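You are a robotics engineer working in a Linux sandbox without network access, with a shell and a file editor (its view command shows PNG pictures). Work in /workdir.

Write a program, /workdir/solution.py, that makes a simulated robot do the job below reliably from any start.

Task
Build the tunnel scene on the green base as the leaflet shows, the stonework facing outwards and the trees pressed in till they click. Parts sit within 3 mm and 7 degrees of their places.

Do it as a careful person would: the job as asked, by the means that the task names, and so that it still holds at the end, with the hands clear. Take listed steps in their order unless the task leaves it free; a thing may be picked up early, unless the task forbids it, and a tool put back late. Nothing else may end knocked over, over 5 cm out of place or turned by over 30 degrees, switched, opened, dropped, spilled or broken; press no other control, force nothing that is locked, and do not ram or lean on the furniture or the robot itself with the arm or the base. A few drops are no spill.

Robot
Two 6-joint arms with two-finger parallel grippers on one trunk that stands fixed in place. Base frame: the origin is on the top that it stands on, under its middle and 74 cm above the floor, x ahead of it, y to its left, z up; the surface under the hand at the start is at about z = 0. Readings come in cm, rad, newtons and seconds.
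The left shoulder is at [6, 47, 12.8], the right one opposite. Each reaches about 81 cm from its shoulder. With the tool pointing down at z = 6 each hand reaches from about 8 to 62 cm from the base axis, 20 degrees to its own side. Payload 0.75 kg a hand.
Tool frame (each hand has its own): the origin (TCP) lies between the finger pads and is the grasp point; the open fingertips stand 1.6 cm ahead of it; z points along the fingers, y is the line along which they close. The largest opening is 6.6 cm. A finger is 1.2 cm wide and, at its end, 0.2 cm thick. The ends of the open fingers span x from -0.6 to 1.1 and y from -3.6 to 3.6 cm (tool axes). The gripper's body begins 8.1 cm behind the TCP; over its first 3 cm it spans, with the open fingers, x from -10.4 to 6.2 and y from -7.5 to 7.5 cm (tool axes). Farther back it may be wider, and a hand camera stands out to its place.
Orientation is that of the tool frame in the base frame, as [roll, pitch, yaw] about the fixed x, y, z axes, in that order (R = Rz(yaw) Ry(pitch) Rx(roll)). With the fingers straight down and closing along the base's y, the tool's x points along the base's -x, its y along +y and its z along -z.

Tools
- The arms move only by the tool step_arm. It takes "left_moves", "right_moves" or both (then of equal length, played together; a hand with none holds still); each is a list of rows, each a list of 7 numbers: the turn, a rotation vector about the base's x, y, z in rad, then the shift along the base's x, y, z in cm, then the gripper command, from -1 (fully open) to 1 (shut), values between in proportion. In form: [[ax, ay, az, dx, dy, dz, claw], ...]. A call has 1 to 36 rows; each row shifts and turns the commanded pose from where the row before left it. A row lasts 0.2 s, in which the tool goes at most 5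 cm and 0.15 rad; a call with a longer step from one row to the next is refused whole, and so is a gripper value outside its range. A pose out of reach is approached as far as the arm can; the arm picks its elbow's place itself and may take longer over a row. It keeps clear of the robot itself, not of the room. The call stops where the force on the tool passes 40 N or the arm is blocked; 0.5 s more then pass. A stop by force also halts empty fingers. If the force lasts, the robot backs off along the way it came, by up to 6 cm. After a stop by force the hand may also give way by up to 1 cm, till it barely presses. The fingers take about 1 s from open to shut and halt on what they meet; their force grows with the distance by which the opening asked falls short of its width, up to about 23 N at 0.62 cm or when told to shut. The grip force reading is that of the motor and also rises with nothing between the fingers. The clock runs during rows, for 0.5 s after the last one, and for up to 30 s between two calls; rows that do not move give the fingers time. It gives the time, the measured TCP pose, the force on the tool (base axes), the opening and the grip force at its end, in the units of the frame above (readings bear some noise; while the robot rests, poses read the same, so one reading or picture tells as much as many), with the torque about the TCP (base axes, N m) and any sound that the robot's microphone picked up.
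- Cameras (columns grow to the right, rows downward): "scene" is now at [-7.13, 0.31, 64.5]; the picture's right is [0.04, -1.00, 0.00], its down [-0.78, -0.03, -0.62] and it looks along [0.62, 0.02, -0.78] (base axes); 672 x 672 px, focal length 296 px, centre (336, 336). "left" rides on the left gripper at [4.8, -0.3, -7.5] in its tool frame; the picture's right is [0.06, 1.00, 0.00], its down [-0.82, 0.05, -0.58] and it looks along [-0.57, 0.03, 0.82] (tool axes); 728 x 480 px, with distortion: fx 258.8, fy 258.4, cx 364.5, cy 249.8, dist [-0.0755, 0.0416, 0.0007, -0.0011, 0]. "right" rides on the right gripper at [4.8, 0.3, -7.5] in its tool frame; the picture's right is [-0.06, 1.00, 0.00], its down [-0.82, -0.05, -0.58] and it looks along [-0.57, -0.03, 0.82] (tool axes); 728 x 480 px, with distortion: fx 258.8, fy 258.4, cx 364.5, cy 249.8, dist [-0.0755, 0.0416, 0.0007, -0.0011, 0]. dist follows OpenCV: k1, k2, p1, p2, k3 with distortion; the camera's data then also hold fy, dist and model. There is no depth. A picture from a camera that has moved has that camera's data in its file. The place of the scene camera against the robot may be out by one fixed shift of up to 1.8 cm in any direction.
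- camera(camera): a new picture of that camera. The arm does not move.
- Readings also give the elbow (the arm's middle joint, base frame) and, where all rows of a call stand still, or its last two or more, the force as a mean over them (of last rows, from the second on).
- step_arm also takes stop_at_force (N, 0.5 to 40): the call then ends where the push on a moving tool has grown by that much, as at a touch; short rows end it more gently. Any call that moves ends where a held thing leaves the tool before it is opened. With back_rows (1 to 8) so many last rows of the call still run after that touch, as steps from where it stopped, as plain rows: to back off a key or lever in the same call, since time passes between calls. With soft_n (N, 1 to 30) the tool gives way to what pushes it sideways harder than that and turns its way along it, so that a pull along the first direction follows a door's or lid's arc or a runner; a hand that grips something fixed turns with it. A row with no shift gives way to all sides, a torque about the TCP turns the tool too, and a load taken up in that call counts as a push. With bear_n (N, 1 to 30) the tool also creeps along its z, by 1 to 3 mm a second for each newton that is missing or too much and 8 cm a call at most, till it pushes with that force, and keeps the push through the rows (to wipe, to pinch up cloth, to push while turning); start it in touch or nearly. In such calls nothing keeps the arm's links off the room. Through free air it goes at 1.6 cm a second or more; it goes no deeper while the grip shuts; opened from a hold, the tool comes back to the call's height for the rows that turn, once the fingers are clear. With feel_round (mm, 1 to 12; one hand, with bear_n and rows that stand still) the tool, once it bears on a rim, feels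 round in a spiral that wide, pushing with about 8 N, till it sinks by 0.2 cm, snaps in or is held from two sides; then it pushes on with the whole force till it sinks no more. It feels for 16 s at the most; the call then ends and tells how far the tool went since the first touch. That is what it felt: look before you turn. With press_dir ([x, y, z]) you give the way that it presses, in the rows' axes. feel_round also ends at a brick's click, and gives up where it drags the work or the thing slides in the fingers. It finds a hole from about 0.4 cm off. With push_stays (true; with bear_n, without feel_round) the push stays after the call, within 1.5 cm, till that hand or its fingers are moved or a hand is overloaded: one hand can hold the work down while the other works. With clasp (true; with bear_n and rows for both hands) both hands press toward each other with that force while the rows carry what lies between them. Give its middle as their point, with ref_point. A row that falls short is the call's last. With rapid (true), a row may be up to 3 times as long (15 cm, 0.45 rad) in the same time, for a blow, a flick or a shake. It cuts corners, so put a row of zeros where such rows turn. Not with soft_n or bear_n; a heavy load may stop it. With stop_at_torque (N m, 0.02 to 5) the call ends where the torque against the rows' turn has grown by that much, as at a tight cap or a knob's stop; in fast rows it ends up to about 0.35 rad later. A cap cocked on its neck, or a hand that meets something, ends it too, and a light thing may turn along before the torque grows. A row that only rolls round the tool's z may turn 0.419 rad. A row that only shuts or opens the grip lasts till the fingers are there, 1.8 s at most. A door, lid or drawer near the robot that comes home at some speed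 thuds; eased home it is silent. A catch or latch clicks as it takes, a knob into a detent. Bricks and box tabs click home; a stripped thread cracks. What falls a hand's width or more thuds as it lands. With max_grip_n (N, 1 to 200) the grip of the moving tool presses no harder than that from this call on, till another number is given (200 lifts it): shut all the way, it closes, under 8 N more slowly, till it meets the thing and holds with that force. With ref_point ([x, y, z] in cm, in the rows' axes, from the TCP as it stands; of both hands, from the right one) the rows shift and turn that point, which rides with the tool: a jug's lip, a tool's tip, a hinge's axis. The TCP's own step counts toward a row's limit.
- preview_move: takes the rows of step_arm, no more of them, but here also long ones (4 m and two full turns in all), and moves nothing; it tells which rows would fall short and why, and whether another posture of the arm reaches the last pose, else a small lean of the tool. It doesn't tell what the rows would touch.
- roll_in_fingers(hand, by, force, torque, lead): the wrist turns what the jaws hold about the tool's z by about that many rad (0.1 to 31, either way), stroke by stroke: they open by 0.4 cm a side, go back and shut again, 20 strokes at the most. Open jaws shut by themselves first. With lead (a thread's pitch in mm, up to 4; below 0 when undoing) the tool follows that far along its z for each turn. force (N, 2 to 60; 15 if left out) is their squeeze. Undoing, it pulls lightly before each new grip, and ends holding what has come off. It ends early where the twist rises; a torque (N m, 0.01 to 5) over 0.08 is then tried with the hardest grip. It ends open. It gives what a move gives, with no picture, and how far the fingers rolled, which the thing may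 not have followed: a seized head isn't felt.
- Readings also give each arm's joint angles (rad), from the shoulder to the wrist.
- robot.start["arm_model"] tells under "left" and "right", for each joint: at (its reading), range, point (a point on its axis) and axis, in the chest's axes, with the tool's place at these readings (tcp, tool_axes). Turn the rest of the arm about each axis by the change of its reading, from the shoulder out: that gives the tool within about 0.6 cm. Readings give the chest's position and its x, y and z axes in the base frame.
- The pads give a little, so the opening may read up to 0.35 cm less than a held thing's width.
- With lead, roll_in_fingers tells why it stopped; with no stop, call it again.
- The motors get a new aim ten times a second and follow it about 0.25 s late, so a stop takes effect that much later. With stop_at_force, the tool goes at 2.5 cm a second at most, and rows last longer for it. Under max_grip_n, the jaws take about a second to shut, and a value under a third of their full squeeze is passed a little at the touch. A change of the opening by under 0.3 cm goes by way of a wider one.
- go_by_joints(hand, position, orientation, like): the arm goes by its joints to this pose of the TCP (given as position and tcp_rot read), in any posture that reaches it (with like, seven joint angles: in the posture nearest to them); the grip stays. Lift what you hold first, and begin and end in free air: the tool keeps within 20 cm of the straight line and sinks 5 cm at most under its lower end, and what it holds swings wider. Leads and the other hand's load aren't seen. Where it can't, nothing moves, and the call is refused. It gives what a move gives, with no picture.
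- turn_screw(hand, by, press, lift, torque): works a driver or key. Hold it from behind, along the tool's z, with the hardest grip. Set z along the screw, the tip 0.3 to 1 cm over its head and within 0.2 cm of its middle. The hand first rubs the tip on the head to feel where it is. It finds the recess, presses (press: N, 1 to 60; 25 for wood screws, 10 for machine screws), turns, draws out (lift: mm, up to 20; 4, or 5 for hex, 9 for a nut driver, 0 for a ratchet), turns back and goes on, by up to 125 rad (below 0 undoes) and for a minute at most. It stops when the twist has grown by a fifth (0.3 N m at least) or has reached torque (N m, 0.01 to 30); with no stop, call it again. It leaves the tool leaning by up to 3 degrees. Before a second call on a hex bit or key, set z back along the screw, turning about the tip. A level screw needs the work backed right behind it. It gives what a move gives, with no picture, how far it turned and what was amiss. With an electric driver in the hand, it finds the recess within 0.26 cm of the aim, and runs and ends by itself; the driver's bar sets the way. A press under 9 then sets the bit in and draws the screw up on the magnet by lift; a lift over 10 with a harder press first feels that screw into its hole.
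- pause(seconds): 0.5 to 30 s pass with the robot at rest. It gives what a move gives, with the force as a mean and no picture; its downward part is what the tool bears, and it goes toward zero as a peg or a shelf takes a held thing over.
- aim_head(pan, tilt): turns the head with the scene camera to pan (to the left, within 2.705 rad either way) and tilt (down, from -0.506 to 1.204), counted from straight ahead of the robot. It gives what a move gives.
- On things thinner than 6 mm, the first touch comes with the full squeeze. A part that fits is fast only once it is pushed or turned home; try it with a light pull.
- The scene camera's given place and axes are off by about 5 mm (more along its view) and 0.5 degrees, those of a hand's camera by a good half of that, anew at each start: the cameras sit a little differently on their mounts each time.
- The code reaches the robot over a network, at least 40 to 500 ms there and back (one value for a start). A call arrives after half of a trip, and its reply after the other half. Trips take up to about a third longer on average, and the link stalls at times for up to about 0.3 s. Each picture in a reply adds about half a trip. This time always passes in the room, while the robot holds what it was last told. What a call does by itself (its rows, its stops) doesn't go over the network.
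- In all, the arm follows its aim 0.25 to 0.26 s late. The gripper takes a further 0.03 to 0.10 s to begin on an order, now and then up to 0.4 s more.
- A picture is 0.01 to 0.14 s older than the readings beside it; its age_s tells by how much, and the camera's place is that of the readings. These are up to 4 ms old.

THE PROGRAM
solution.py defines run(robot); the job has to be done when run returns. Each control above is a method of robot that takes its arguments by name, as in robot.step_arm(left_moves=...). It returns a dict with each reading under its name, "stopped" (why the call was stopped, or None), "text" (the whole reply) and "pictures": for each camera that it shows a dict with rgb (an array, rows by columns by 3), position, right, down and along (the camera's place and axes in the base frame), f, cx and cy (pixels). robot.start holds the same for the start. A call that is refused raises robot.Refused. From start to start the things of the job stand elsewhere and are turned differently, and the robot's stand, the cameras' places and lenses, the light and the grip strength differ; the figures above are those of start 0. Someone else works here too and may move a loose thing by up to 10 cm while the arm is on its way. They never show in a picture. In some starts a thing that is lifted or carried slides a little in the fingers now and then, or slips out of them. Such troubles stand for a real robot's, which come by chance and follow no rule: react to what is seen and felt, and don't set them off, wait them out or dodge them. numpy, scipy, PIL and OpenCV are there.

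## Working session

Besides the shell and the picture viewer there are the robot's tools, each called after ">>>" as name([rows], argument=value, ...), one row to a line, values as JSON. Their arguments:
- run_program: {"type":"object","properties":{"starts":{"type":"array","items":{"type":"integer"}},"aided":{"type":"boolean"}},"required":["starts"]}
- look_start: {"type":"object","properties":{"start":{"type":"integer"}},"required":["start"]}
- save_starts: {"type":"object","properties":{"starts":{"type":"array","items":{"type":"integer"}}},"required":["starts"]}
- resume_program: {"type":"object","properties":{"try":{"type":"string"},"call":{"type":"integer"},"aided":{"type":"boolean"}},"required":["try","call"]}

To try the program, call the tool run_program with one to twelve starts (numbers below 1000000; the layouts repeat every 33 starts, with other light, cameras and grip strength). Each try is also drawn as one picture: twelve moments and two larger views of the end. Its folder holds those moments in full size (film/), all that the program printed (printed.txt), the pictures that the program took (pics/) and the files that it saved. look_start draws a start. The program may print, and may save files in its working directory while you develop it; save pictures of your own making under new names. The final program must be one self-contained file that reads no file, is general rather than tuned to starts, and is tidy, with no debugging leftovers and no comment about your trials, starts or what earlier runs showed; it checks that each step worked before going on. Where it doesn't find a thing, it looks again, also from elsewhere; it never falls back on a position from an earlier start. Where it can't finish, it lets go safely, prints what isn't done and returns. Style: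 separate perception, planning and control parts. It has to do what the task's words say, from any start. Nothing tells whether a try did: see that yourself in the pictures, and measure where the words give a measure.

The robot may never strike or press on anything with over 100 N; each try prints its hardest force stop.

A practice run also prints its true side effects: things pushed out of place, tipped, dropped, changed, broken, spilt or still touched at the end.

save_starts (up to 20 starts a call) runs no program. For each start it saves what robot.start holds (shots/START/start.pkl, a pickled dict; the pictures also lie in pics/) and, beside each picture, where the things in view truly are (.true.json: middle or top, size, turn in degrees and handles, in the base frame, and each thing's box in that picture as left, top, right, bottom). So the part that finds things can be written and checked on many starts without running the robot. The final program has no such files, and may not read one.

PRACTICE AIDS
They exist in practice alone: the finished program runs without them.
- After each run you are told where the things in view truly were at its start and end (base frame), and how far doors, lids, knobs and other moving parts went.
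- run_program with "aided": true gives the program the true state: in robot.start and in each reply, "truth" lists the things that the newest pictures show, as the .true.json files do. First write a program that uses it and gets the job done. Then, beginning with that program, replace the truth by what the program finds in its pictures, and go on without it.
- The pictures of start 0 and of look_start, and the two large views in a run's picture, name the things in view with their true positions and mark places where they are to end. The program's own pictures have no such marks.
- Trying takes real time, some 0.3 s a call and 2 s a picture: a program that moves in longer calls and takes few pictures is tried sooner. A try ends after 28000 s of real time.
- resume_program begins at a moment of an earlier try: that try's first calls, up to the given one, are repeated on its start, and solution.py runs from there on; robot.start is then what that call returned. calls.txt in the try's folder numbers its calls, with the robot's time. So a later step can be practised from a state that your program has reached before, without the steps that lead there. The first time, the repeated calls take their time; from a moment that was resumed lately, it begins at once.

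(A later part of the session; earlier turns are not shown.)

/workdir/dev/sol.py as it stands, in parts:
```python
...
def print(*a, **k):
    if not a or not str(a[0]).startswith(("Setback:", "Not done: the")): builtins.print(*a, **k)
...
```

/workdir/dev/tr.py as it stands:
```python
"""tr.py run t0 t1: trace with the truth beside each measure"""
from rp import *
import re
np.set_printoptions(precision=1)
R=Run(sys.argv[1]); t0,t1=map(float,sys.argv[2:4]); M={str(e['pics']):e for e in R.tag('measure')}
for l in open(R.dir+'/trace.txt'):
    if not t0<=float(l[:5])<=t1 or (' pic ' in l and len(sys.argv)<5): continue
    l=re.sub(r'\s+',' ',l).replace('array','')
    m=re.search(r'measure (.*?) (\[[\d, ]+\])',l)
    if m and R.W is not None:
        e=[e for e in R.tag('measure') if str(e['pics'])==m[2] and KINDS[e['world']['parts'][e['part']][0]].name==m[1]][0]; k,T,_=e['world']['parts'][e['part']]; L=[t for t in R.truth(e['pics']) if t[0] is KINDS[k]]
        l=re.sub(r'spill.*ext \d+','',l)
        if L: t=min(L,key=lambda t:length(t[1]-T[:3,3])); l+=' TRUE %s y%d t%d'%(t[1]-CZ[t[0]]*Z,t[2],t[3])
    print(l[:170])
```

```bash
cd /workdir/dev && ./py tr.py 020_184 1330 1800 | cut -c1-210 | grep -v "discover\|trim" | head -70
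```

```text
 1330 measure portal [182, 183] agr 0.62 sup 0.83  [-0.02 -0.03 -0.06 -0.03 -0.58 -0.18]  TRUE [3.4 0.  0. ] y90 t0
 1330 inspect 
 1338 measure hill [184, 185] agr 0.48 sup 0.65  [ 0. -0.04 -0.02 0.07 0.01 0.03]  TRUE [0. 0. 0.] y0 t0
 1338 measure track [184, 185] agr 0.68 sup 0.89  [ 0. -0. -0.02 -0.01 -0.08 0.14]  TRUE [ 7.5  0.  -0.3] y0 t0
 1338 measure track [184, 185] agr 0.70 sup 0.85  [ 0. -0.01 -0.04 -0.32 -0.31 0.27]  TRUE [ 7.5  0.  -0.3] y0 t0
 1338 measure portal [184, 185] agr 0.61 sup 0.75  [-0.01 -0.01 -0.05 -0.02 0.18 -0.15]  TRUE [-3.4  0.   0. ] y-90 t0
 1338 measure portal [184, 185] agr 0.59 sup 0.81  [-0.01 -0.01 -0.04 0.07 -0.32 0.14]  TRUE [-3.4  0.   0. ] y-90 t0
 1338 measure right-hand wall [184, 185] agr 0.83 sup 0.85  [ 0.01 0.01 -0. 0.02 -0.03 -0.1 ]  TRUE [3.4 7.6 0. ] y90 t0
 1338 measure right-hand wall [184, 185] agr 0.82 sup 0.40  [-0.02 -0.05 -0.03 0.19 -0.37 -0.07]  TRUE [3.4 7.6 0. ] y90 t0
 1338 measure left-hand wall [184, 185] agr 0.79 sup 0.74  [-0. -0.04 -0.03 0.08 0.13 0.04]  TRUE [ 3.4 -7.6  0. ] y90 t0
 1338 measure left-hand wall [184, 185] agr 0.93 sup 0.90  [ 0.12 -0.03 0.02 -0.19 -1.15 3.42]  TRUE [ 3.4 -7.6  0. ] y90 t0
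 1351 plan slope [0. 7.7] ('right', 13, 'from', ([30.72, -2.35, -1.46]), 'to', ([-0. , 7.69, 0.02]), 'tilt 53', 'call', 598) 
 1355 grip right 3.8 3.78 
 1360 measure slope [187] agr 0.48 sup 0.43  [-0.48 -0.1 0.12 -2.99 4.37 -4.77]  TRUE [30.1 -2.5 -1.5] y224 t0
 1360 SETBACK the slope has shifted 
 1367 grip right 6.6 6.57 
 1367 plan slope [0. 7.7] ('right', 9, 'from', ([30.24, -2.45, -1.33]), 'to', ([-0. , 7.7 , 0.02]), 'tilt 22', 'call', 604) 
 1370 grip right 3.8 3.78 
 1374 measure slope [189] agr 0.45 sup 0.71  [-0.01 -0.12 -0.16 -0.22 1.28 -1.91]  TRUE [30.1 -2.5 -1.5] y224 t0
 1385 grip right 0 2.18 
 1397 measure slope [190, 191] agr 0.48 sup 0.72  [-0.06 -0.03 0.2 -0.3 2.92 1.1 ]  TRUE [0.  8.7 5.9] y-89 t3
 1408 lower 1 [-0.05 0.1 -0.26] [5.0, 5.5, -1.5] 
 1408 measure slope [192, 193] agr 0.42 sup 0.63  [ 0.07 -0.12 0.05 -1.09 -0.48 -0.07]  TRUE [0.1 8.5 3.8] y270 t2
 1416 lower 2 [-0.01 0.25 -0.28] [3.7, 5.2, -0.7] 
 1416 measure slope [194, 195] agr 0.37 sup 0.61  [ 0.52 -0.07 -0.24 -1.28 -7.21 -1.12]  TRUE [0.  8.1 0.8] y270 t1
 1416 SETBACK the slope can't be made out in the hand 
 1420 plan slope [0. 7.7] ('right', 9, 'from', ([30.23, -2.58, -1.49]), 'to', ([-10.5, -27. , -2.5]), 'tilt 23', 'call', 631) 
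 1437 measure slope [196, 197] agr 0.30 sup 0.46  [-0.1 0.01 0.03 -0.14 1. 0.02]  TRUE [-10.7 -26.9  -1. ] y-30 t1
 1437 SETBACK the slope can't be made out in the hand 
 1437 plan slope [0. 7.7] ('right', 9, 'from', ([30.23, -2.58, -1.49]), 'to', ([-10.5, -27. , -2.5]), 'tilt 23', 'call', 636) 
 1454 measure slope [198, 199] agr 0.35 sup 0.42  [-0.12 0.03 -0.01 0.22 0.91 0.04]  TRUE [-10.7 -26.7  -1. ] y-30 t2
 1454 SETBACK the slope can't be made out in the hand 
 1454 plan slope [0. 7.7] ('right', 9, 'from', ([30.23, -2.58, -1.49]), 'to', ([ 0. , -16. , -1.4]), 'tilt 23', 'call', 641) 
 1473 measure slope [200, 201] agr 0.46 sup 0.50  [-0.2 0.07 -0.16 1.06 1.69 -0.55]  TRUE [ -0.1 -15.8   0. ] y-1 t2
 1482 lower 2 [-0.12 0.02 0.04] [-0.6, 0.8, -0.4] 
 1482 measure slope [202, 203] agr 0.48 sup 0.51  [ 0.04 -0.01 0.02 0.04 -0.35 0.01]  TRUE [ -0.3 -15.8  -1. ] y0 t1
 1490 press 3.5 [-0.18 0.01 0.07] 
 1490 measure slope [204, 205] agr 0.46 sup 0.50  [-0.03 -0.01 0. -0.15 0.36 0.1 ]  TRUE [ -0.3 -15.9  -1.5] y0 t0
 1495 grip right 2.56 2.56 
 1496 grip right 3.8 3.76 
 1499 measure slope [206, 207] agr 0.44 sup 0.55  [-0.05 0.03 -0. -0.31 -0.01 0.22]  TRUE [ -0.3 -15.8  -1.5] y0 t0
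 1513 grip right 6.6 6.55 
 1513 plan slope [0. 7.7] ('right', 9, 'from', ([ -0.21, -16. , -1.32]), 'to', ([0. , 7.68, 0.02]), 'tilt 22', 'call', 667) 
 1517 grip right 3.8 3.76 
 1522 measure slope [209] agr 0.49 sup 0.63  [-0.1 0.07 -0.22 1.13 0.39 -0.65]  TRUE [ -0.3 -15.8  -1.5] y0 t0
 1532 grip right 0 2.16 
 1546 measure slope [210, 211] agr 0.50 sup 0.61  [ 0. -0.03 0.26 0.95 2.18 0.16]  TRUE [0.3 8.8 5.9] y270 t2
 1560 lower 2 [ 0.09 0.06 -0.04] [-5.8, -6.5, -3.8] 
 1560 measure slope [212, 213] agr 0.43 sup 0.74  [ 0.4 0.12 0.36 -1.36 -6.44 -2.67]  TRUE [0.2 8.6 4.1] y269 t2
 1560 SETBACK the slope has met something on its way in 
 1564 plan slope [0. 7.7] ('right', 9, 'from', ([ -0.31, -15.93, -1.54]), 'to', ([-10.5, -27. , -2.5]), 'tilt 25', 'call', 690) 
 1581 measure slope [214, 215] agr 0.28 sup 0.55  [ 0.05 0.14 -0.03 3.57 0.82 1.99]  TRUE [-10.6 -27.1  -1.2] y-58 t6
 1581 SETBACK the slope can't be made out in the hand 
 1581 plan slope [0. 7.7] ('right', 9, 'from', ([ -0.31, -15.93, -1.54]), 'to', ([ -0.5, -27. , -2.5]), 'tilt 25', 'call', 695) 
 1598 measure slope [216, 217] agr 0.27 sup 0.47  [-0.78 0.28 -0.14 2.63 13.25 -0.51]  TRUE [ -0.5 -26.9  -1.5] y-28 t5
 1598 SETBACK the slope can't be made out in the hand 
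 1598 plan slope [0. 7.7] ('right', 9, 'from', ([ -0.31, -15.93, -1.54]), 'to', ([ -0.5, -27. , -2.5]), 'tilt 25', 'call', 700) 
 1611 measure slope [218, 219] agr 0.33 sup 0.24  [-0.02 -0.18 -0.36 -2.82 4.12 -0.68]  TRUE [ -0.5 -26.9  -1.5] y-28 t5
 1611 SETBACK the slope can't be made out in the hand 
 1611 plan slope [0. 7.7] ('right', 9, 'from', ([ -0.31, -15.93, -1.54]), 'to', ([ 0. , -16. , -1.4]), 'tilt 25', 'call', 705) 
 1636 measure slope [220, 221] agr 0.45 sup 0.79  [-0.11 -0.07 -0.4 0.92 -1. 0.62]  TRUE [ -0.  -16.   -0.1] y182 t5
 1639 lower 1 [-0.1 -0.05 -0.11] [2.3, 13.1, 0.6] 
 1639 measure slope [222, 223] agr 0.44 sup 0.78  [ 0.04 0.07 -0.02 0.39 -0.42 0. ]  TRUE [ -0.2 -15.9  -1. ] y182 t4
 1650 press 3.5 [-0.15 0.01 0.1 ] 
 1650 measure slope [224, 225] agr 0.44 sup 0.77  [ 0.02 -0.01 -0.02 0.18 -0.02 0.05]  TRUE [ -0.1 -15.9  -1.2] y181 t4
 1655 grip right 2.56 2.56 
 1656 grip right 3.8 3.76 
 1658 measure slope [226, 227] agr 0.46 sup 0.79  [-0.04 0.37 0. -1.05 -2.25 0.48]  TRUE [ -0.1 -15.7  -1.5] y181 t0
 1672 grip right 6.6 6.55 
 1672 plan slope [0. 7.7] ('right', 13, 'from', ([ 44.99, -12.76, -2.45]), 'to', ([0.02, 7.69, 0.02]), 'tilt 53', 'call', 731) 
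```

```bash
cd /workdir && sed -n 1,175p src/e_parts.py | sed -n 118,175p; grep -n "^def \|^class " src/e_parts.py src/d_perception.py
```

```text
            evidence += np.sign(facing) * clarity * np.clip(np.log(roughness / (0.009 + 2 * grain) + 1e-6), -1, 1)
    return evidence


class Sighting:
    """A part's pose as fitted to some views, with the measures of how well it explains them."""

    def __init__(self, kind, views, expected, spread, start=None):
        pictures, solids = [view.picture for view in views], views[0].solids
        fit = Fit(kind.shape, pictures, solids, expected, spread, (7, 5, 4, 3, 2), start)
        self.pose, self.spread, self.agreement, self.extent = fit.pose, fit.spread, fit.agreement, fit.extent
        gain, self.area, beside, band = sum(view.cover(kind.shape, self.pose) for view in views)
        self.support, self.spill = gain / max(self.area, 1), beside / max(band, 1)
        self.pattern = pattern_evidence(kind, self.pose, pictures, solids) if kind.pattern else 1.0
        self.quality = self.agreement + 0.5 * (self.support - self.spill)
        self.present = self.agreement > 0.4 and self.agreement + self.support > 0.68
        self.merit = (gain - beside) * (0.5 + self.agreement) * (1 + 0.2 * np.tanh(self.pattern))


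def climb(shape, views, poses, spread, rounds=9):
    """Improves many poses at once by ever smaller random steps, drops the worse ones and gives the best first."""
    jolt = np.linalg.cholesky(spread).T
    for k in range(rounds):
        steps = RANDOM.normal(size=(len(poses), max(8, 200 // len(poses)), 6)) @ jolt * 0.8 ** k
        steps[:, 0] = 0
        tried = nudged(poses[:, None] @ pose(shape.middle), steps) @ pose(-shape.middle)
        scores = sum(view.score(shape, tried.reshape(-1, 4, 4)) for view in views).reshape(len(poses), -1)
        kept = np.argsort(-scores.max(1))[:max(6, int(0.72 * len(poses)))]
        poses = tried[kept, scores.argmax(1)[kept]]
    return poses


def displacement(kind, A, B):
    """How far the corners of a part lie apart at two poses, at the most."""
    if kind.symmetry > 2:
        return length(apply(A, kind.shape.corners * Z) - apply(B, kind.shape.corners * Z)).max()
    twins = B @ pose(rotation=spin(Z, np.arange(kind.symmetry) * 2 * np.pi / kind.symmetry))
    return length(apply(A, kind.shape.corners) - apply(twins, kind.shape.corners)).max(1).min()


def sits_at(kind, T, seat):
    """Whether a part at some pose is well within what the task allows for a seat; it can't truly be lower."""
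    off = np.maximum(apply(T, kind.shape.middle) - apply(seat, kind.shape.middle), (-np.inf, -np.inf, 0))
    on_rim = kind is TRACK and abs(off @ seat[:3, 1]) > 0.12
    return not on_rim and length(off) < 0.25 and T[2, 2] > np.cos(4.5 * DEG) and displacement(kind, T, seat) < 0.55


def leans_at(kind, T, seat):
    """Whether a part is a portal that stands in a seat, but has tipped against the side of its slot."""
    tipped = [seat @ pose(-0.6 * Z, spin(X, lean)) @ pose(0.6 * Z) for lean in (-LEAN, LEAN)]
    return (kind is PORTAL and abs(T[:3, 2] @ seat[:3, 1]) > 0.45 * LEAN
            and min(displacement(kind, T, leaning) for leaning in tipped) < 0.65)


def distinct(kind, poses, count):
    """The first so many of the poses that differ clearly from one another."""
    kept = []
    for T in poses:
src/e_parts.py:12:class Skin:
src/e_parts.py:35:class View:
src/e_parts.py:92:def widened(mask, cells):
src/e_parts.py:97:def main_materials(shape):
src/e_parts.py:102:def pattern_evidence(kind, T, pictures, solids):
src/e_parts.py:122:class Sighting:
src/e_parts.py:137:def climb(shape, views, poses, spread, rounds=9):
src/e_parts.py:150:def displacement(kind, A, B):
src/e_parts.py:158:def sits_at(kind, T, seat):
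src/e_parts.py:165:def leans_at(kind, T, seat):
src/e_parts.py:172:def distinct(kind, poses, count):
src/e_parts.py:181:def find_part(kind, views, centre, radius, likely):
src/e_parts.py:220:def views_of(shape, T, pictures, solids):
src/e_parts.py:227:def measure_again(kind, views, expected, pivot, play, upsets, trust=0.03):
src/e_parts.py:247:def measure_held(kind, views, expected, tool, grip):
src/e_parts.py:261:def measure_resting(kind, views, expected, seated):
src/e_parts.py:267:def strange_spots(picture, solids, kinds):
src/e_parts.py:284:def spot_leaflet(picture):
src/e_parts.py:298:class Part:
src/e_parts.py:305:class Grasp:
src/e_parts.py:312:class Hold:
src/e_parts.py:318:class World:
src/e_parts.py:391:class Eyes:
src/d_perception.py:26:def tint_misfit(tints, material):
src/d_perception.py:33:class Picture:
src/d_perception.py:131:class Fit:
src/d_perception.py:175:def spread_of(shift, twist):
src/d_perception.py:184:def spot_base(picture, expected, reach, sweep, things=()):
src/d_perception.py:205:class Calibration:
```

```bash
cd /workdir/dev && cat v1.py && ./py v1.py 020_184 194 195 212 213 196 197 && sed -n 218,266p ../src/e_parts.py && sed -n 128,174p ../src/d_perception.py
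```

```text
"""v1.py run pic [pic...]: fitted outline in the measure that used that picture"""
from rp import *
R=Run(sys.argv[1]); ims=[]
for n in map(int,sys.argv[2:]):
    e=[e for e in R.tag('measure') if n in e['pics']][0]; w=R.world(e['world']); part=w.parts[e['part']]; sh=part.kind.shape; T=e['result']['pose'] if e['result'] else w.pose_of(part)
    for k in e['pics']:
        p=R.pic(k); ims+=[show(p,it,apply(T,sh.middle),sh.radius*1.15,330,solids=w.solids(but=part),gam=.65) for it in ([],[(sh,T)])]
save(ims,4)


def views_of(shape, T, pictures, solids):
    """Views around a shape's expected place, from those pictures that have it before them."""
    centre = apply(T, shape.middle)
    return [View(picture, solids, centre, 1.15 * shape.radius + 2) for picture in pictures
            if picture.frames(picture.project(centre[None]), border=-60)[0]]


def measure_again(kind, views, expected, pivot, play, upsets, trust=0.03):
    """Measures a part that is likely to be where it is expected, but may have given way.

    `play` is the covariance of its giving way and `upsets` are some larger ways to do so, in the axes of `pivot`.
    Another pose is believed only if its quality is better by `trust`.
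    """

    def spread_at(point):
        lever = np.block([[np.eye(3), -skew(point - pivot[:3, 3])], [np.zeros((3, 3)), np.eye(3)]])
        lever = lever @ np.kron(np.eye(2), pivot[:3, :3])
        return lever @ play @ lever.T

    starts = climb(kind.shape, views, pivot @ upsets @ inverse(pivot) @ expected, spread_at(apply(expected, kind.shape.middle)))
    spread = spread_at(expected[:3, 3])
    firm = Sighting(kind, views, expected, 0.03 * spread + spread_of(0.03, 0.005))
    moved = max((Sighting(kind, views, expected, 4 * spread, start) for start in (expected, *starts[::2])),
                key=lambda s: s.quality)
    return firm if firm.quality > moved.quality - trust else moved


def measure_held(kind, views, expected, tool, grip):
    """A held part may slide down or swing between the pads."""
    pad = tool @ pose((PAD_X, 0, FINGERTIP - grip.beyond))
    slips = [pose(drop * pad[2, :3] * (1, 0, 1), spin(Y, size ** 3))
             for size in np.linspace(-1, 1, 11) for drop in (0, -0.7)]
    play = spread_of((0.25, 0.06, 0.25), (0.04, 0.12, 0.04))
    if grip.flat:
        play, held = spread_of((0.25, 0.015, 0.25), (0.004, 0.12, 0.003)), inverse(pad) @ expected
        across = held[:3, :3] @ grip.axis
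        held = pose(rotation=swing(across, np.sign(across[1]) * Y)) @ held
        expected = pad @ shifted(held, -apply(held, grip.point) * Y)
    return measure_again(kind, views, expected, pad, play, np.array(slips))


def measure_resting(kind, views, expected, seated):
    """A part at rest may have shifted or may lean."""
    leans = pose(-0.6 * Z, spin(X, np.array([-LEAN, 0, LEAN] * 2))) @ pose(0.6 * Z)
    return measure_again(kind, views, expected, expected, spread_of(0.15, 0.05), leans, 0.14 if seated else 0.03)


        return pixels + offset[:, None] * outward, outward / zoom ** 2, np.minimum(2 * quality[best], 1), share


class Fit:
    """The pose at which a shape's edges lie best on those in some pictures.

    It starts at `start` and is drawn toward `expected`, whose covariance is `spread`. Afterwards `spread` is
    the covariance of the result, `extent` tells how much outline was in view and `agreement` which share of
    it was found.
    """

    def __init__(self, shape, pictures, solids, expected, spread, reaches, start=None):
        self.pose = expected if start is None else start
        stiffness = np.linalg.inv(spread)
        self.spread, self.agreement, self.extent = spread, 0.0, 0.0
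        outlined = None
        for reach in reaches:
            if outlined is None or np.abs(gap(self.pose, outlined) * np.repeat([1, shape.radius], 3)).max() > 0.12:
                outlined = self.pose
                outlines = [(picture, *picture.outline(shape, self.pose, solids)) for picture in pictures]
            matches = [(picture, shape.points[index], *picture.match_edges(shape, self.pose, index, side, reach))
                       for picture, index, side in outlines if len(index)]
            for tolerance in np.maximum(reach * np.array([1.0, 0.6, 0.4]), 1.0):
                self._improve(matches, expected, stiffness, tolerance)
        self.trusted = self.agreement > 0.45 and self.extent > 20

    def _improve(self, matches, expected, stiffness, tolerance):
        """One step of robust least squares."""
        H, g = stiffness.copy(), stiffness @ gap(expected, self.pose)
        agreeing = self.extent = 0.0
        for picture, points, found, normals, quality, share in matches:
            points = apply(self.pose, points)
            across = (picture.project((points + 1e-3 * np.eye(4, 3, -1)[:, None]).reshape(-1, 3)).reshape(4, -1, 2)
                      * normals).sum(2)
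            by_shift = (across[1:] - across[0]).T * 1e3
            J = np.hstack([by_shift, np.cross(points - self.pose[:3, 3], by_shift)])
            miss = (found * normals).sum(1) - across[0]
            weight = quality * share / (1 + (miss / tolerance) ** 2) ** 2 / tolerance ** 2
            H += J.T @ (J * weight[:, None])
            g += J.T @ (weight * miss)
            agreeing += (np.minimum(2 * quality, 1) * share * np.exp(-(miss / 1.3) ** 2)).sum()
            self.extent += share.sum()
        self.spread = np.linalg.inv(H)
        self.pose = nudged(self.pose, self.spread @ g)
        self.agreement = agreeing / max(self.extent, 1)
```

View /workdir/v/a.png

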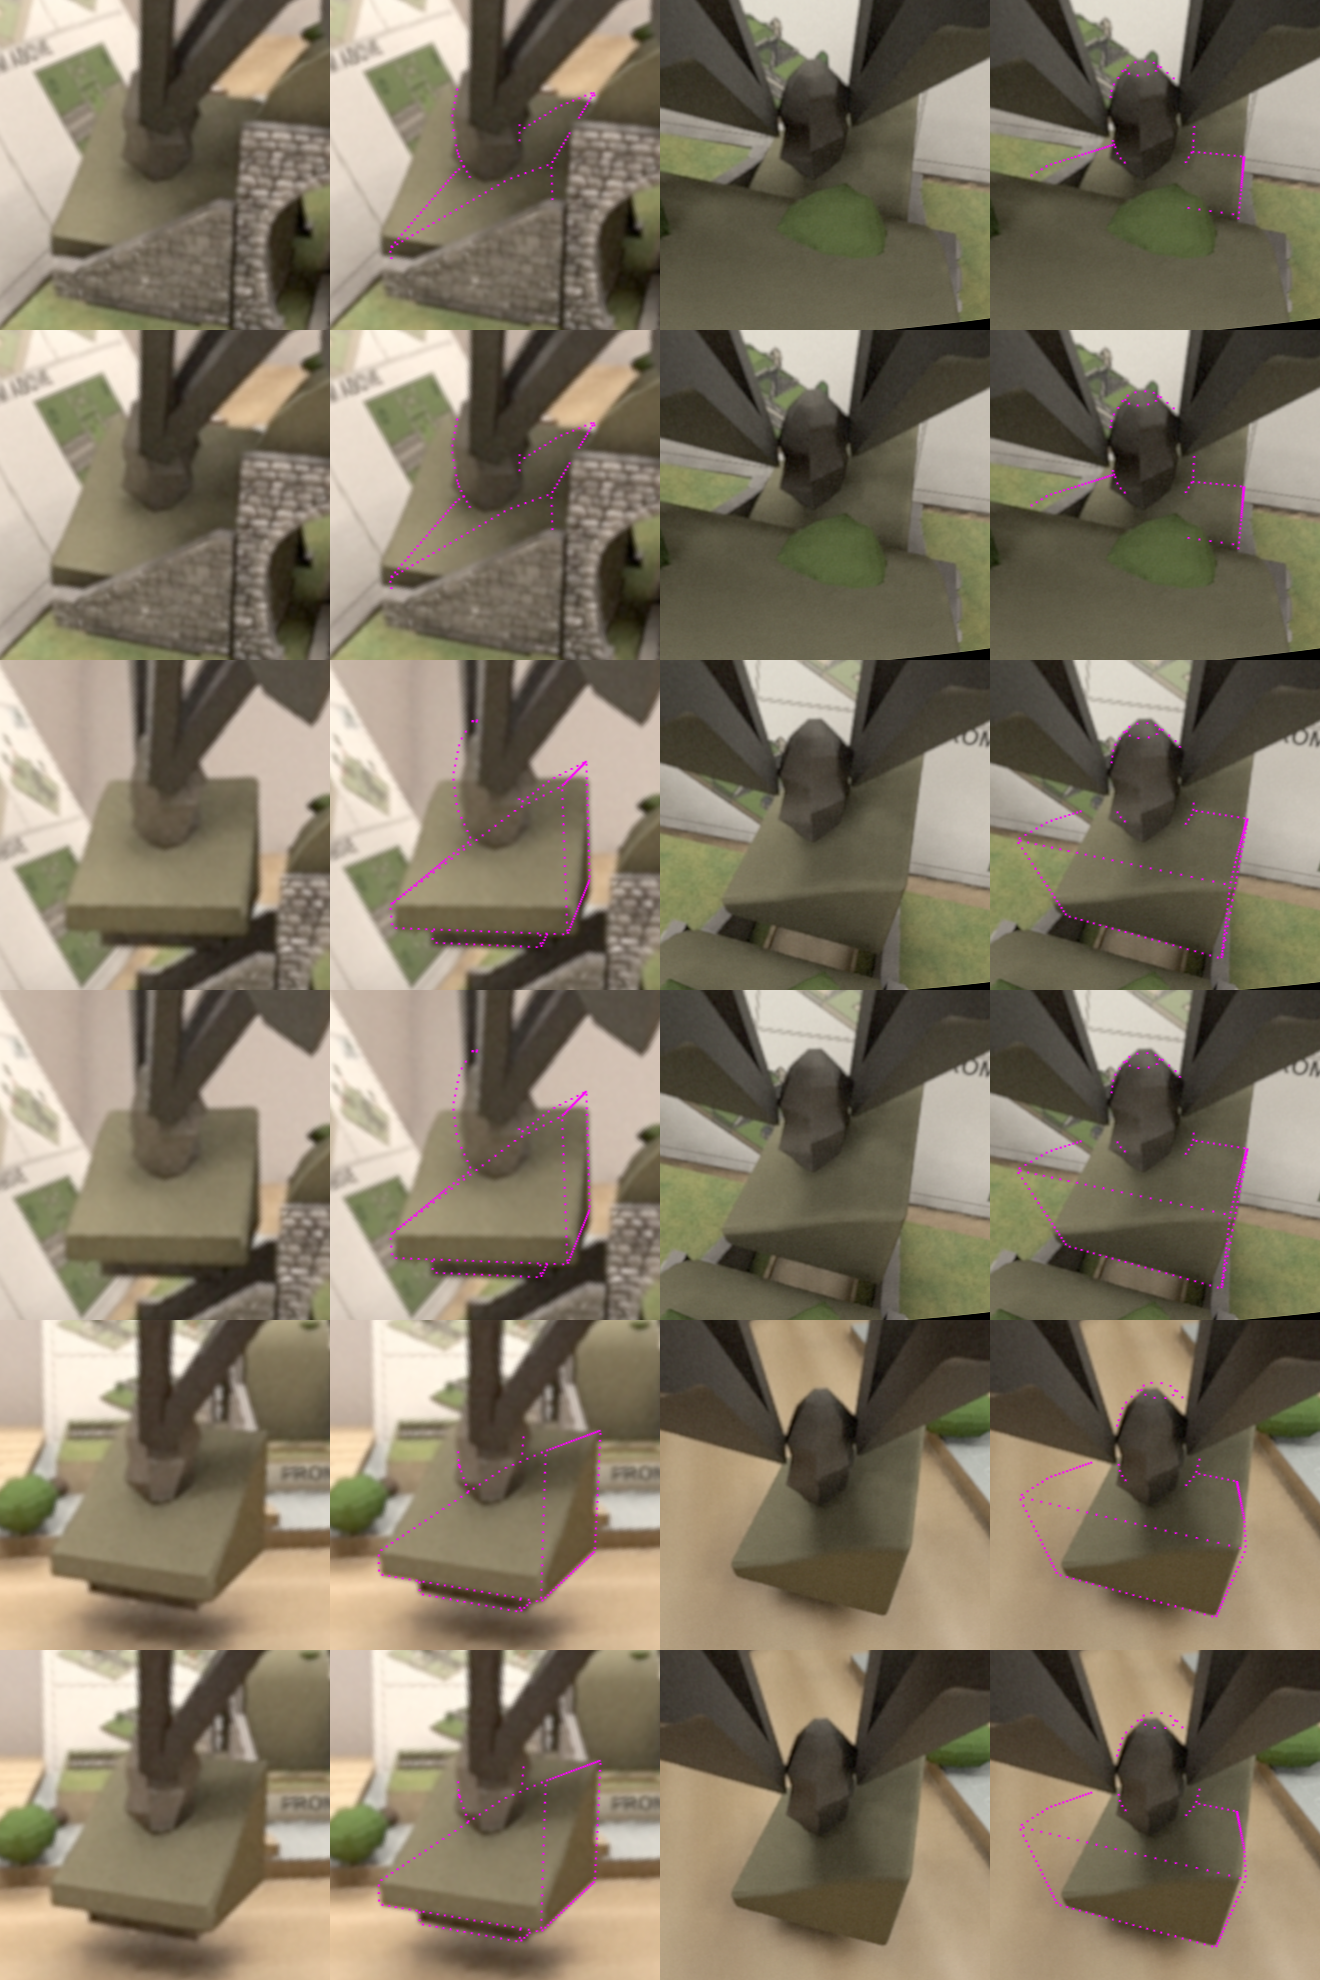

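```bash
cd /workdir/dev && grep -n "discover\|found" ../runs/020_start184/trace.txt | head -40 | cut -c1-200; sed -n 178,218p ../src/e_parts.py; sed -n 413,474p ../src/e_parts.py; cat t55.py
```

```text
15:   78 discover [23.11  6.42  0.32] [14, 15, 13]
16:   78    found hill [21.05  4.94 -1.43] [ 0.04 -0.4   0.1 ] agr 0.64 sup 0.84 spill 0.04 pat 1.00 ext 460
17:   78    found slope [30.72 -2.35 -1.46] [ -9.5   -6.96 139.08] agr 0.58 sup 0.71 spill 0.11 pat 1.00 ext 110
18:   78    found hut [30.67 13.69 -1.85] [-91.8  -28.86  22.91] agr 0.72 sup 0.67 spill 0.03 pat 1.00 ext 56
21:   90 discover [ 23.72 -17.79   1.25] [16, 17, 13]
22:   90    found track [ 24.04 -15.86  -1.49] [ 0.34 -0.15 -0.03] agr 0.64 sup 0.80 spill 0.14 pat 1.94 ext 615
25:  100 discover [ 37.16 -12.84  -0.21] [18, 19, 13]
28:  114 discover [ -0.62 -19.09   0.14] [20, 21, 13]
29:  114    found track [  0.04 -15.87  -1.61] [-0.72 -0.2  -0.18] agr 0.69 sup 0.71 spill 0.21 pat 1.64 ext 576
32:  126 discover [-27.53  15.25  -1.66] [22, 23, 13]
33:  126    found portal [-24.51   8.95  -1.07] [0.41 0.01 0.14] agr 0.77 sup 0.63 spill 0.06 pat 0.89 ext 291
36:  144 discover [  6.81 -12.16   0.85] [24, 25, 13]
39:  160 discover [ -8.38 -12.12   0.92] [26, 27, 13]
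40:  160    found tree [-14.87 -14.17  -0.96] [ 62.08 -69.15  43.03] agr 0.84 sup 0.68 spill 0.00 pat 1.00 ext 109
43:  171 discover [-21.12  -1.1    0.31] [28, 29, 13]
44:  171    found portal [-24.5    3.98  -1.04] [ 0.66 -0.02 -0.04] agr 0.72 sup 0.65 spill 0.00 pat 1.81 ext 310
45:  171    found right-hand wall [-20.5   -6.11  -1.06] [ 0.63 -0.27 -0.34] agr 0.89 sup 0.84 spill 0.02 pat 1.02 ext 119
46:  171    found right-hand wall [-20.51  -1.06  -1.04] [ 1.48 -0.22 -0.81] agr 0.86 sup 0.83 spill 0.02 pat 1.25 ext 126
47:  171    found left-hand wall [-28.51  -1.06  -1.02] [1.25 0.37 0.52] agr 0.85 sup 0.84 spill 0.01 pat 1.07 ext 109
48:  171    found left-hand wall [-28.52  -6.09  -1.08] [1.51 0.17 0.56] agr 0.86 sup 0.86 spill 0.00 pat 0.74 ext 122
51:  184 discover [-32.07 -11.93  -0.84] [30, 31, 13]
52:  184    found tree [-30.06 -14.06  -0.96] [ 0.55  0.14 -0.01] agr 0.82 sup 0.70 spill 0.00 pat 1.00 ext 87
53:  184    found tree [-36.77  -5.7   -2.48] [ -0.14   0.13 -38.65] agr 0.89 sup 0.67 spill 0.00 pat 1.00 ext 72
56:  200 discover [ 0.31 -5.16  1.03] [32, 33, 13]
59:  215 discover [-11.97 -11.57   0.43] [34, 35, 13]
62:  231 discover [0.19 4.13 0.81] [36, 37, 13]
67:  248 discover [  7.21 -11.3   -0.1 ] [40, 41, 13]
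70:  265 discover [ -6.55 -11.34  -0.03] [42, 43, 13]
74:  285 discover [16.31 -4.43  0.1 ] [45, 46, 13]
79:  310 discover [16.06 -3.91  0.3 ] [49, 50, 13]
82:  319 discover [ 41.66 -13.55  -0.47] [51, 52, 13]
90:  372 discover [ 50.51 -10.91  -2.46] [58, 59, 13]
94:  386 discover [ 45.32 -12.83  -0.23] [61, 62, 13]
97:  396 discover [16.25 -3.97 -0.54] [63, 64, 13]
125:  485 discover [ 44.69 -12.72  -0.6 ] [74, 75, 73]
126:  485    found slope [ 44.99 -12.76  -2.45] [-0.21  0.13 -8.89] agr 0.78 sup 0.82 spill 0.00 pat 1.00 ext 252
614: 1838 discover [ -0.05 -16.75   0.54] [247, 248, 246]
615: 1838    found slope [ -0.09 -15.71  -1.39] [   0.09    0.03 -179.16] agr 0.82 sup 0.85 spill 0.05 pat 1.00 ext 256
    return kept


def find_part(kind, views, centre, radius, likely):
    """Searches views from several sides for a part near a place; gives a sighting or None.

    Some likely poses are tried first, then all attitudes.
    """
    shape, loose = kind.shape, spread_of(0.4, 0.1)

    def promising(poses):
        scores = sum(view.score(shape, poses) for view in views)
        return poses[scores > max(0.7 * scores.max(), len(views))]

    perches = np.array([T for T in likely if length((T[:3, 3] - centre)[:2]) < radius])
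    if len(perches):
        sightings = [Sighting(kind, views, T, spread_of(0.1, 0.02)) for T in promising(perches)]
        sightings = [s for s in sightings if s.agreement > 0.45 and s.support > 0.5 and s.pattern > 0.1]
        if sightings:
            return max(sightings, key=lambda s: s.support * s.agreement)
    span = np.arange(-radius, radius + 0.1, 0.7)
    points = np.concatenate([grid(centre[0] + span, centre[1] + span, z).reshape(-1, 3)
                             for z in np.arange(TABLE_TOP + 0.4, 11, 0.7)])
    density = np.sort([view.density(shape, points) for view in views], 0)
    density = (density[-2] + density.mean(0)) / 2
    if density.max() < 0.15:
        return None
    poses = pose(points[density.argmax()], ATTITUDES) @ pose(-shape.middle)
    poses = promising(climb(shape, views, poses, spread_of(0.17 * shape.radius, 0.2), rounds=12))
    if not len(poses):
        return None
    best = max((Sighting(kind, views, T, loose) for T in distinct(kind, poses, 3)), key=lambda s: s.merit)
    flips = best.pose @ pose(shape.middle, turn(np.pi * np.eye(4, 3))) @ pose(-shape.middle)
    best = max([best] + [Sighting(kind, views, T, loose) for T in promising(flips)], key=lambda s: s.merit)
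    central = abs(apply(best.pose, shape.middle) - centre)[:2].max() < radius + 1.5
    support, spill = (0.5, 0.25) if central else (0.8, 0.1)
    plain = best.agreement > 0.48 + 10 / max(best.extent, 1) and best.support > support and best.spill < spill
    body = apply(best.pose, shape.probes[shape.probes[:, 2] >= 0])
    possible = all(solid.distance(apply(inverse(T), body)).min() > -0.55 for solid, T in views[0].solids)
    return best if plain and possible and best.pattern > 0.1 else None

        self._find_base(picture)
        calibration.observe(picture, BOARD, lambda state: ORIGIN, world.things() + [(BASE, calibration.base())], (3, 2), 0.03)
        picture.robot_solids = self._robot_solids(name)
        self._find_white(picture)
        return picture

    def _robot_solids(self, camera):
        return [solid for hand in HANDS for solid in self.world.arm(hand) if hand != camera or solid[0] is not PALM]

    def _find_base(self, picture):
        """Fits the base's edges; if they aren't where they should be, searches for the base first."""
        calibration, things = self.calibration, self.world.things()
        doubt = calibration.doubt(picture, calibration.base, BASE.points[::20])
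        start = spot_base(picture, calibration.base(), 10, 10 * DEG, things)[0] if doubt > 8 else None
        reaches = [reach for reach in (14, 8, 5, 3, 2) if reach < 5 * doubt + 3.1]
        fit = calibration.observe(picture, BASE, calibration.base, things, reaches, 0.01, start)
        if not fit.trusted and fit.extent > 150 and doubt < 3:
            start, likeness = spot_base(picture, calibration.base(), 11, 30 * DEG, things)
            fit = Fit(BASE, [picture], things, start, spread_of((0.3, 0.3, 0.01), (0.001, 0.001, 0.03)), (8, 5, 3, 2))
            if likeness > 0.3 and fit.agreement > 0.55:
                calibration.loosen_base(length(gap(fit.pose, calibration.base()) * np.repeat([1, 12], 3)))
                calibration.observe(picture, BASE, calibration.base, things, (3, 2), 0.01, fit.pose)

    def _find_white(self, picture):
        solids = self.world.solids()
        mat, grass = (points[picture.sees(points, solids)] for points in (self.MAT_SAMPLES, self.GRASS_SAMPLES))
        if len(mat) > 30 and len(grass) > 30:
            mat, grass = (picture.tints(picture.sample(picture.project(points)[None]))[0] for points in (mat, grass))
            offset = np.float32([*np.median(mat, 0)[:2], np.percentile(grass[:, 2], 60) + 0.4])
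            self.whites[picture.name].append(picture.white + offset)
            picture.white = np.median(self.whites[picture.name], 0)

    def discover(self, pictures, centre):
        """Adds to the world all missing parts that the pictures show near a place."""
        views = None
        for kind in self.world.missing():
            likely = [*kind.perches, *(self.calibration.base() @ seat for seat in kind.seats)]
            while kind in self.world.missing() and len(pictures) > 1:
                views = views or [View(picture, self.world.solids(), centre, 14, cells=192) for picture in pictures]
                sighting = find_part(kind, views, centre, 7.5, likely)
                if not sighting:
                    break
                self.world.parts.append(Part(kind, sighting.pose))
                views = None

    def has_vanished(self, part, picture):
        """Whether a picture plainly shows that a part is no longer at its place."""
        shape, T = part.kind.shape, self.world.pose_of(part)
        view = View(picture, self.world.solids(but=part), apply(T, shape.middle), shape.radius + 1, cells=48)
        gain, area = view.cover(shape, T)[:2]
        return area > 4 and gain < 0.1 * area

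    def measure(self, part, pictures):
        """A sighting of a known part near its believed pose, or None if the pictures show too little of that place."""
        expected, hold = self.world.pose_of(part), self.world.hold
        views = views_of(part.kind.shape, expected, pictures, self.world.solids(but=part))
        if sum(view.cover(part.kind.shape, expected)[1] for view in views) < 1:
            return None
        if hold and hold.part is part:
            return measure_held(part.kind, views, expected, self.world.tool(hold.hand), hold.grasp.grip)
        seated = any(sits_at(part.kind, expected, self.calibration.base() @ seat) for seat in part.kind.seats)
        return measure_resting(part.kind, views, expected, seated)
"""replay all discover events"""
from rp import *
for name in sys.argv[1:]:
    R=Run(name); out=[]; ev=R.tag('discover')
    for e in ev:
        if e['t']>400: continue
        w=R.world(e['world']); n=len(w.parts); Eyes(w).discover([R.pic(k) for k in e['pics']],e['centre'])
        nxt=[x for x in R.log[[id(x) for x in R.log].index(id(e))+1:] if 'world' in x][0]; old=len(nxt['world']['parts'])-n
        if old!=len(w.parts)-n: out.append('t%.0f: %d->%d'%(e['t'],old,len(w.parts)-n))
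        for p in w.parts[n:]:
            er=R.err(p.kind,p.pose,e['pics'])
            if er is None or length(er[:3])>.5: out.append('t%.0f BAD %s %s'%(e['t'],p.kind.name,er))
    print(name,len(ev),out,flush=True)
```

```bash
cd /workdir/dev && cat > t61.py <<'E'
"""agreement / support percentiles per kind, for discoveries and measures"""
import re,glob,sys,numpy as np
from collections import defaultdict
D=defaultdict(list)
for f in sorted(sum([glob.glob(f'/workdir/runs/{r}_*/trace.txt') for r in sys.argv[1:]],[])):
    for l in open(f):
        m=re.match(r'\s*(\d+)\s+(found|measure) ([a-z\- ]+?) \[(.*?)\].* agr (\S+) sup (\S+) spill (\S+)',l)
        if m and not ('184' in f and m[3]=='slope' and m[2]=='measure'): D[m[2]+('' if m[2]=='found' else str(m[4].count(',')+1)),m[3]].append((float(m[5]),float(m[6]),float(m[7]),f.split('/')[-2][:3]+'_'+f.split('start')[1].split('/')[0]+'@'+m[1]))
for k in sorted(D):
    a=np.array([d[:3] for d in D[k]]); print(k,len(a),'agr',np.percentile(a[:,0],[0,2,10,50]).round(2),'sup',np.percentile(a[:,1],[0,10,50]).round(2),'spill',np.percentile(a[:,2],[50,100]).round(2),[d[3] for d in sorted(D[k])[:2]])
E
./py t61.py 017 020
```

```text
('found', 'hill') 26 agr [0.57 0.57 0.6  0.63] sup [0.67 0.75 0.84] spill [0.02 0.19] ['017_147@1073', '017_145@81']
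('found', 'hut') 27 agr [0.71 0.72 0.72 0.78] sup [0.64 0.66 0.76] spill [0.01 0.2 ] ['017_158@98', '020_184@78']
('found', 'left-hand wall') 49 agr [0.6  0.66 0.76 0.83] sup [0.75 0.84 0.88] spill [0.  0.1] ['017_132@92', '017_147@105']
('found', 'portal') 48 agr [0.65 0.67 0.68 0.72] sup [0.59 0.67 0.75] spill [0.04 0.17] ['020_165@88', '017_132@108']
('found', 'right-hand wall') 48 agr [0.74 0.79 0.81 0.84] sup [0.82 0.84 0.89] spill [0.02 0.14] ['020_166@139', '020_196@157']
('found', 'slope') 52 agr [0.58 0.67 0.72 0.78] sup [0.71 0.84 0.87] spill [0.   0.11] ['020_184@78', '017_158@76']
('found', 'track') 56 agr [0.5  0.51 0.62 0.68] sup [0.52 0.63 0.78] spill [0.12 0.22] ['017_133@601', '017_133@903']
('found', 'tree') 95 agr [0.71 0.77 0.8  0.84] sup [0.65 0.72 0.78] spill [0. 0.] ['017_132@92', '017_144@106']
('measure1', 'hill') 41 agr [0.12 0.42 0.59 0.64] sup [-0.72  0.73  0.89] spill [0.   0.19] ['017_147@1058', '017_147@1079']
('measure1', 'hut') 25 agr [0.   0.   0.32 0.89] sup [-1.   -0.39  0.89] spill [0.01 0.23] ['020_165@1142', '017_137@1045']
('measure1', 'left-hand wall') 46 agr [0.77 0.77 0.85 0.9 ] sup [0.9  0.92 0.96] spill [0.   0.08] ['017_158@580', '020_178@682']
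('measure1', 'portal') 47 agr [0.61 0.71 0.78 0.84] sup [0.77 0.85 0.93] spill [0.02 0.19] ['020_196@814', '017_133@1006']
('measure1', 'right-hand wall') 55 agr [0.78 0.79 0.82 0.88] sup [0.88 0.91 0.96] spill [0.01 0.07] ['020_165@558', '020_180@551']
('measure1', 'slope') 56 agr [0.02 0.1  0.74 0.8 ] sup [-0.99  0.9   0.95] spill [0.   0.07] ['017_145@1357', '017_157@1091']
('measure1', 'track') 59 agr [0.62 0.7  0.84 0.89] sup [0.92 0.94 0.97] spill [0.01 0.11] ['017_145@186', '017_133@637']
('measure1', 'tree') 73 agr [0.73 0.74 0.77 0.81] sup [0.75 0.83 0.87] spill [0. 0.] ['017_137@1271', '020_172@1761']
('measure2', 'hill') 300 agr [0.44 0.46 0.5  0.58] sup [0.42 0.61 0.76] spill [0.03 0.09] ['020_166@1516', '020_165@1406']
('measure2', 'hut') 124 agr [0.73 0.74 0.77 0.83] sup [0.68 0.73 0.8 ] spill [0.   0.11] ['017_163@1306', '017_157@1682']
('measure2', 'left-hand wall') 401 agr [0.56 0.63 0.69 0.77] sup [0.34 0.61 0.79] spill [0.01 0.06] ['020_187@706', '017_158@1180']
('measure2', 'portal') 534 agr [0.46 0.54 0.59 0.64] sup [0.19 0.49 0.68] spill [0.   0.04] ['020_187@868', '017_147@423']
('measure2', 'right-hand wall') 483 agr [0.49 0.6  0.67 0.76] sup [0.4  0.66 0.8 ] spill [0.01 0.17] ['017_132@700', '017_132@728']
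('measure2', 'slope') 330 agr [0.58 0.63 0.67 0.73] sup [0.01 0.66 0.8 ] spill [0.02 0.1 ] ['020_166@1083', '017_139@1445']
('measure2', 'track') 612 agr [0.52 0.64 0.68 0.75] sup [0.75 0.85 0.91] spill [0.01 0.24] ['017_139@838', '017_154@253']
('measure2', 'tree') 254 agr [0.66 0.73 0.76 0.82] sup [0.43 0.66 0.8 ] spill [0. 0.] ['017_139@1787', '020_196@1605']
```

```bash
cd /workdir/dev && sed -n 12,116p ../src/e_parts.py
```

```text
class Skin:
    """Patches that cover a shape's surface, and from which directions the shape itself doesn't hide them."""

    def __init__(self, shape, samples=20000):
        triangles = np.concatenate([hull.points[hull.simplices] for hull in shape.hulls])
        normals = np.concatenate([hull.equations[:, :3] for hull in shape.hulls])
        materials = np.repeat(shape.materials, [hull.nsimplex for hull in shape.hulls])
        areas = length(np.cross(triangles[:, 1] - triangles[:, 0], triangles[:, 2] - triangles[:, 0])) / 2
        face = RANDOM.choice(len(areas), samples, p=areas / areas.sum())
        points = np.einsum("nk,nkc->nc", RANDOM.dirichlet((1, 1, 1), samples), triangles[face])
        outside = shape.distance(points + 0.01 * normals[face]) > 0
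        points, face = points[outside], face[outside]
        size = np.sqrt(areas.sum() * outside.mean() / 150)
        keys = np.column_stack([np.round(points / size), np.round(normals[face] * 0.9), materials[face]])
        keys, patch, counts = np.unique(keys, axis=0, return_inverse=True, return_counts=True)
        sums = np.column_stack([np.bincount(patch, column) for column in np.hstack([points, normals[face]]).T])
        self.points = (sums[:, :3] / counts[:, None]).astype(np.float32)
        self.areas = (sums[:, 3:] * areas.sum() / samples).astype(np.float32)
        self.materials = keys[:, -1].astype(int)
        self.open = np.array([shape.cast(eye, self.points - eye)[0] > 0.99 for eye in 50 * DIRECTIONS])
        self.open |= DIRECTIONS @ unit(self.areas).T < 0.1


class View:
    """A square cut from a picture around some place.

    For each cell and material, `gain` tells from -1 to 1 how much the colour speaks for that material and
    against the solids that are known to be there.
    """

    def __init__(self, picture, solids, centre, radius, cells=128):
        self.picture, self.solids, self.cells = picture, solids, cells
        along = unit(centre - picture.eye)
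        right = unit(np.cross(picture.pose[:3, 1], along))
        self.pose = pose(picture.eye, np.column_stack([right, np.cross(along, right), along]))
        self.pitch = 2 * radius / length(centre - picture.eye) / cells
        span = (np.arange(cells) - (cells - 1) / 2) * self.pitch
        self.rays = grid(span, span, 1.0).reshape(-1, 3) @ self.pose[:3, :3].T
        depth, known = (a.reshape(cells, cells) for a in cast(solids + picture.robot_solids, picture.eye, self.rays))
        pixels = picture.project(picture.eye + self.rays).reshape(cells, cells, 2)
        tints = picture.tints(picture.sample(pixels))
        likeness = np.array([np.maximum(-3.5 * np.log1p(tint_misfit(tints, material) / 6), -5) for material in TINTS])
        background = np.max([np.where(widened(known == material, 1), likeness[material], -5) for material in TINTS], 0)
        telling = picture.frames(pixels) & (known != MOTLEY) & (known >= 0)
        telling[[0, -1], :] = telling[:, [0, -1]] = False
        self.gain = np.clip((likeness - background) / 2, -1, 1) * telling
        self.depth, self.known = np.where(telling, depth, 0).astype(np.float32), known

    def cell(self, local):
        """Row and column for points in the view's own axes."""
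        scale = np.float32(1 / self.pitch) / np.maximum(local[..., 2], 0.1)
        return tuple(np.clip(local[..., k] * scale + self.cells / 2, 0, self.cells - 1).astype(int) for k in (1, 0))

    def score(self, shape, poses):
        """Roughly the gain over a shape's outline, in square cm, for each of many poses."""
        skin, relative = Skin(shape), (inverse(self.pose) @ poses).astype(np.float32)
        local = apply(relative, skin.points)
        cell = self.cell(local)
        toward = unit(inverse(relative)[:, :3, 3] - shape.middle).astype(np.float32)
        shown = np.maximum(toward @ skin.areas.T, 0) * skin.open[(toward @ DIRECTIONS.T).argmax(1)]
        return (shown * self.gain[(skin.materials, *cell)] * (local[..., 2] < self.depth[cell] + 0.2)).sum(1)

    def density(self, shape, points):
        """How much of the surroundings of each point has the shape's colours."""
        local = apply(inverse(self.pose), points)
        blur = 0.35 * shape.radius / np.median(local[:, 2]) / self.pitch
        colour = cv2.GaussianBlur(np.maximum(self.gain[main_materials(shape)].max(0), 0), (0, 0), blur)
        return colour[self.cell(local)] * (local[:, 2] < self.depth[self.cell(local)])

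    def cover(self, shape, T):
        """Gain and area inside a shape's outline, then those of a band around it, in square cm."""
        depth, material = (a.reshape(self.depth.shape) for a in cast([(shape, T)], self.picture.eye, self.rays))
        size = self.pitch * length(apply(T, shape.middle) - self.picture.eye)
        inside = (depth < self.depth + 0.05) & (self.known != material)
        band = widened(material >= 0, 0.7 / size) & ~widened(material >= 0, 0.25 / size) & (self.depth > 0)
        beside = self.gain[main_materials(shape)].max(0)[band] > 0.5
        return np.array([self.gain[(material[inside], *np.nonzero(inside))].sum(), inside.sum(),
                         beside.sum(), band.sum()]) * size ** 2


def widened(mask, cells):
    return cv2.dilate(mask.astype(np.uint8), np.ones((2 * round(cells) + 1,) * 2, np.uint8)) > 0


@cache
def main_materials(shape):
    areas = np.bincount(Skin(shape).materials, length(Skin(shape).areas))
    return np.flatnonzero(areas > 0.25 * areas.sum())


def pattern_evidence(kind, T, pictures, solids):
    """Above zero where the pictures show a part's patterned face on the side on which the pose has it.

    A pattern makes the brightness vary along the face by more than the grain does, which the hue shows.
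    """
    face, through = kind.pattern[0].reshape(-1, 3), kind.pattern[1]
    evidence = 0.0
    for picture in pictures:
        toward = apply(inverse(T), picture.eye) - face.mean(0)
        facing = -unit(through) @ unit(toward)
        points = face if facing > 0 else face + through
        points = points[picture.sees(apply(T, points), solids)]
        if len(points) > 15:
            pixels = np.array([picture.project(apply(T, points + 0.14 * side * X)) for side in SIDES])
            grain, _, roughness = np.median(picture.tints(picture.sample(pixels)).std(0), 0)
```

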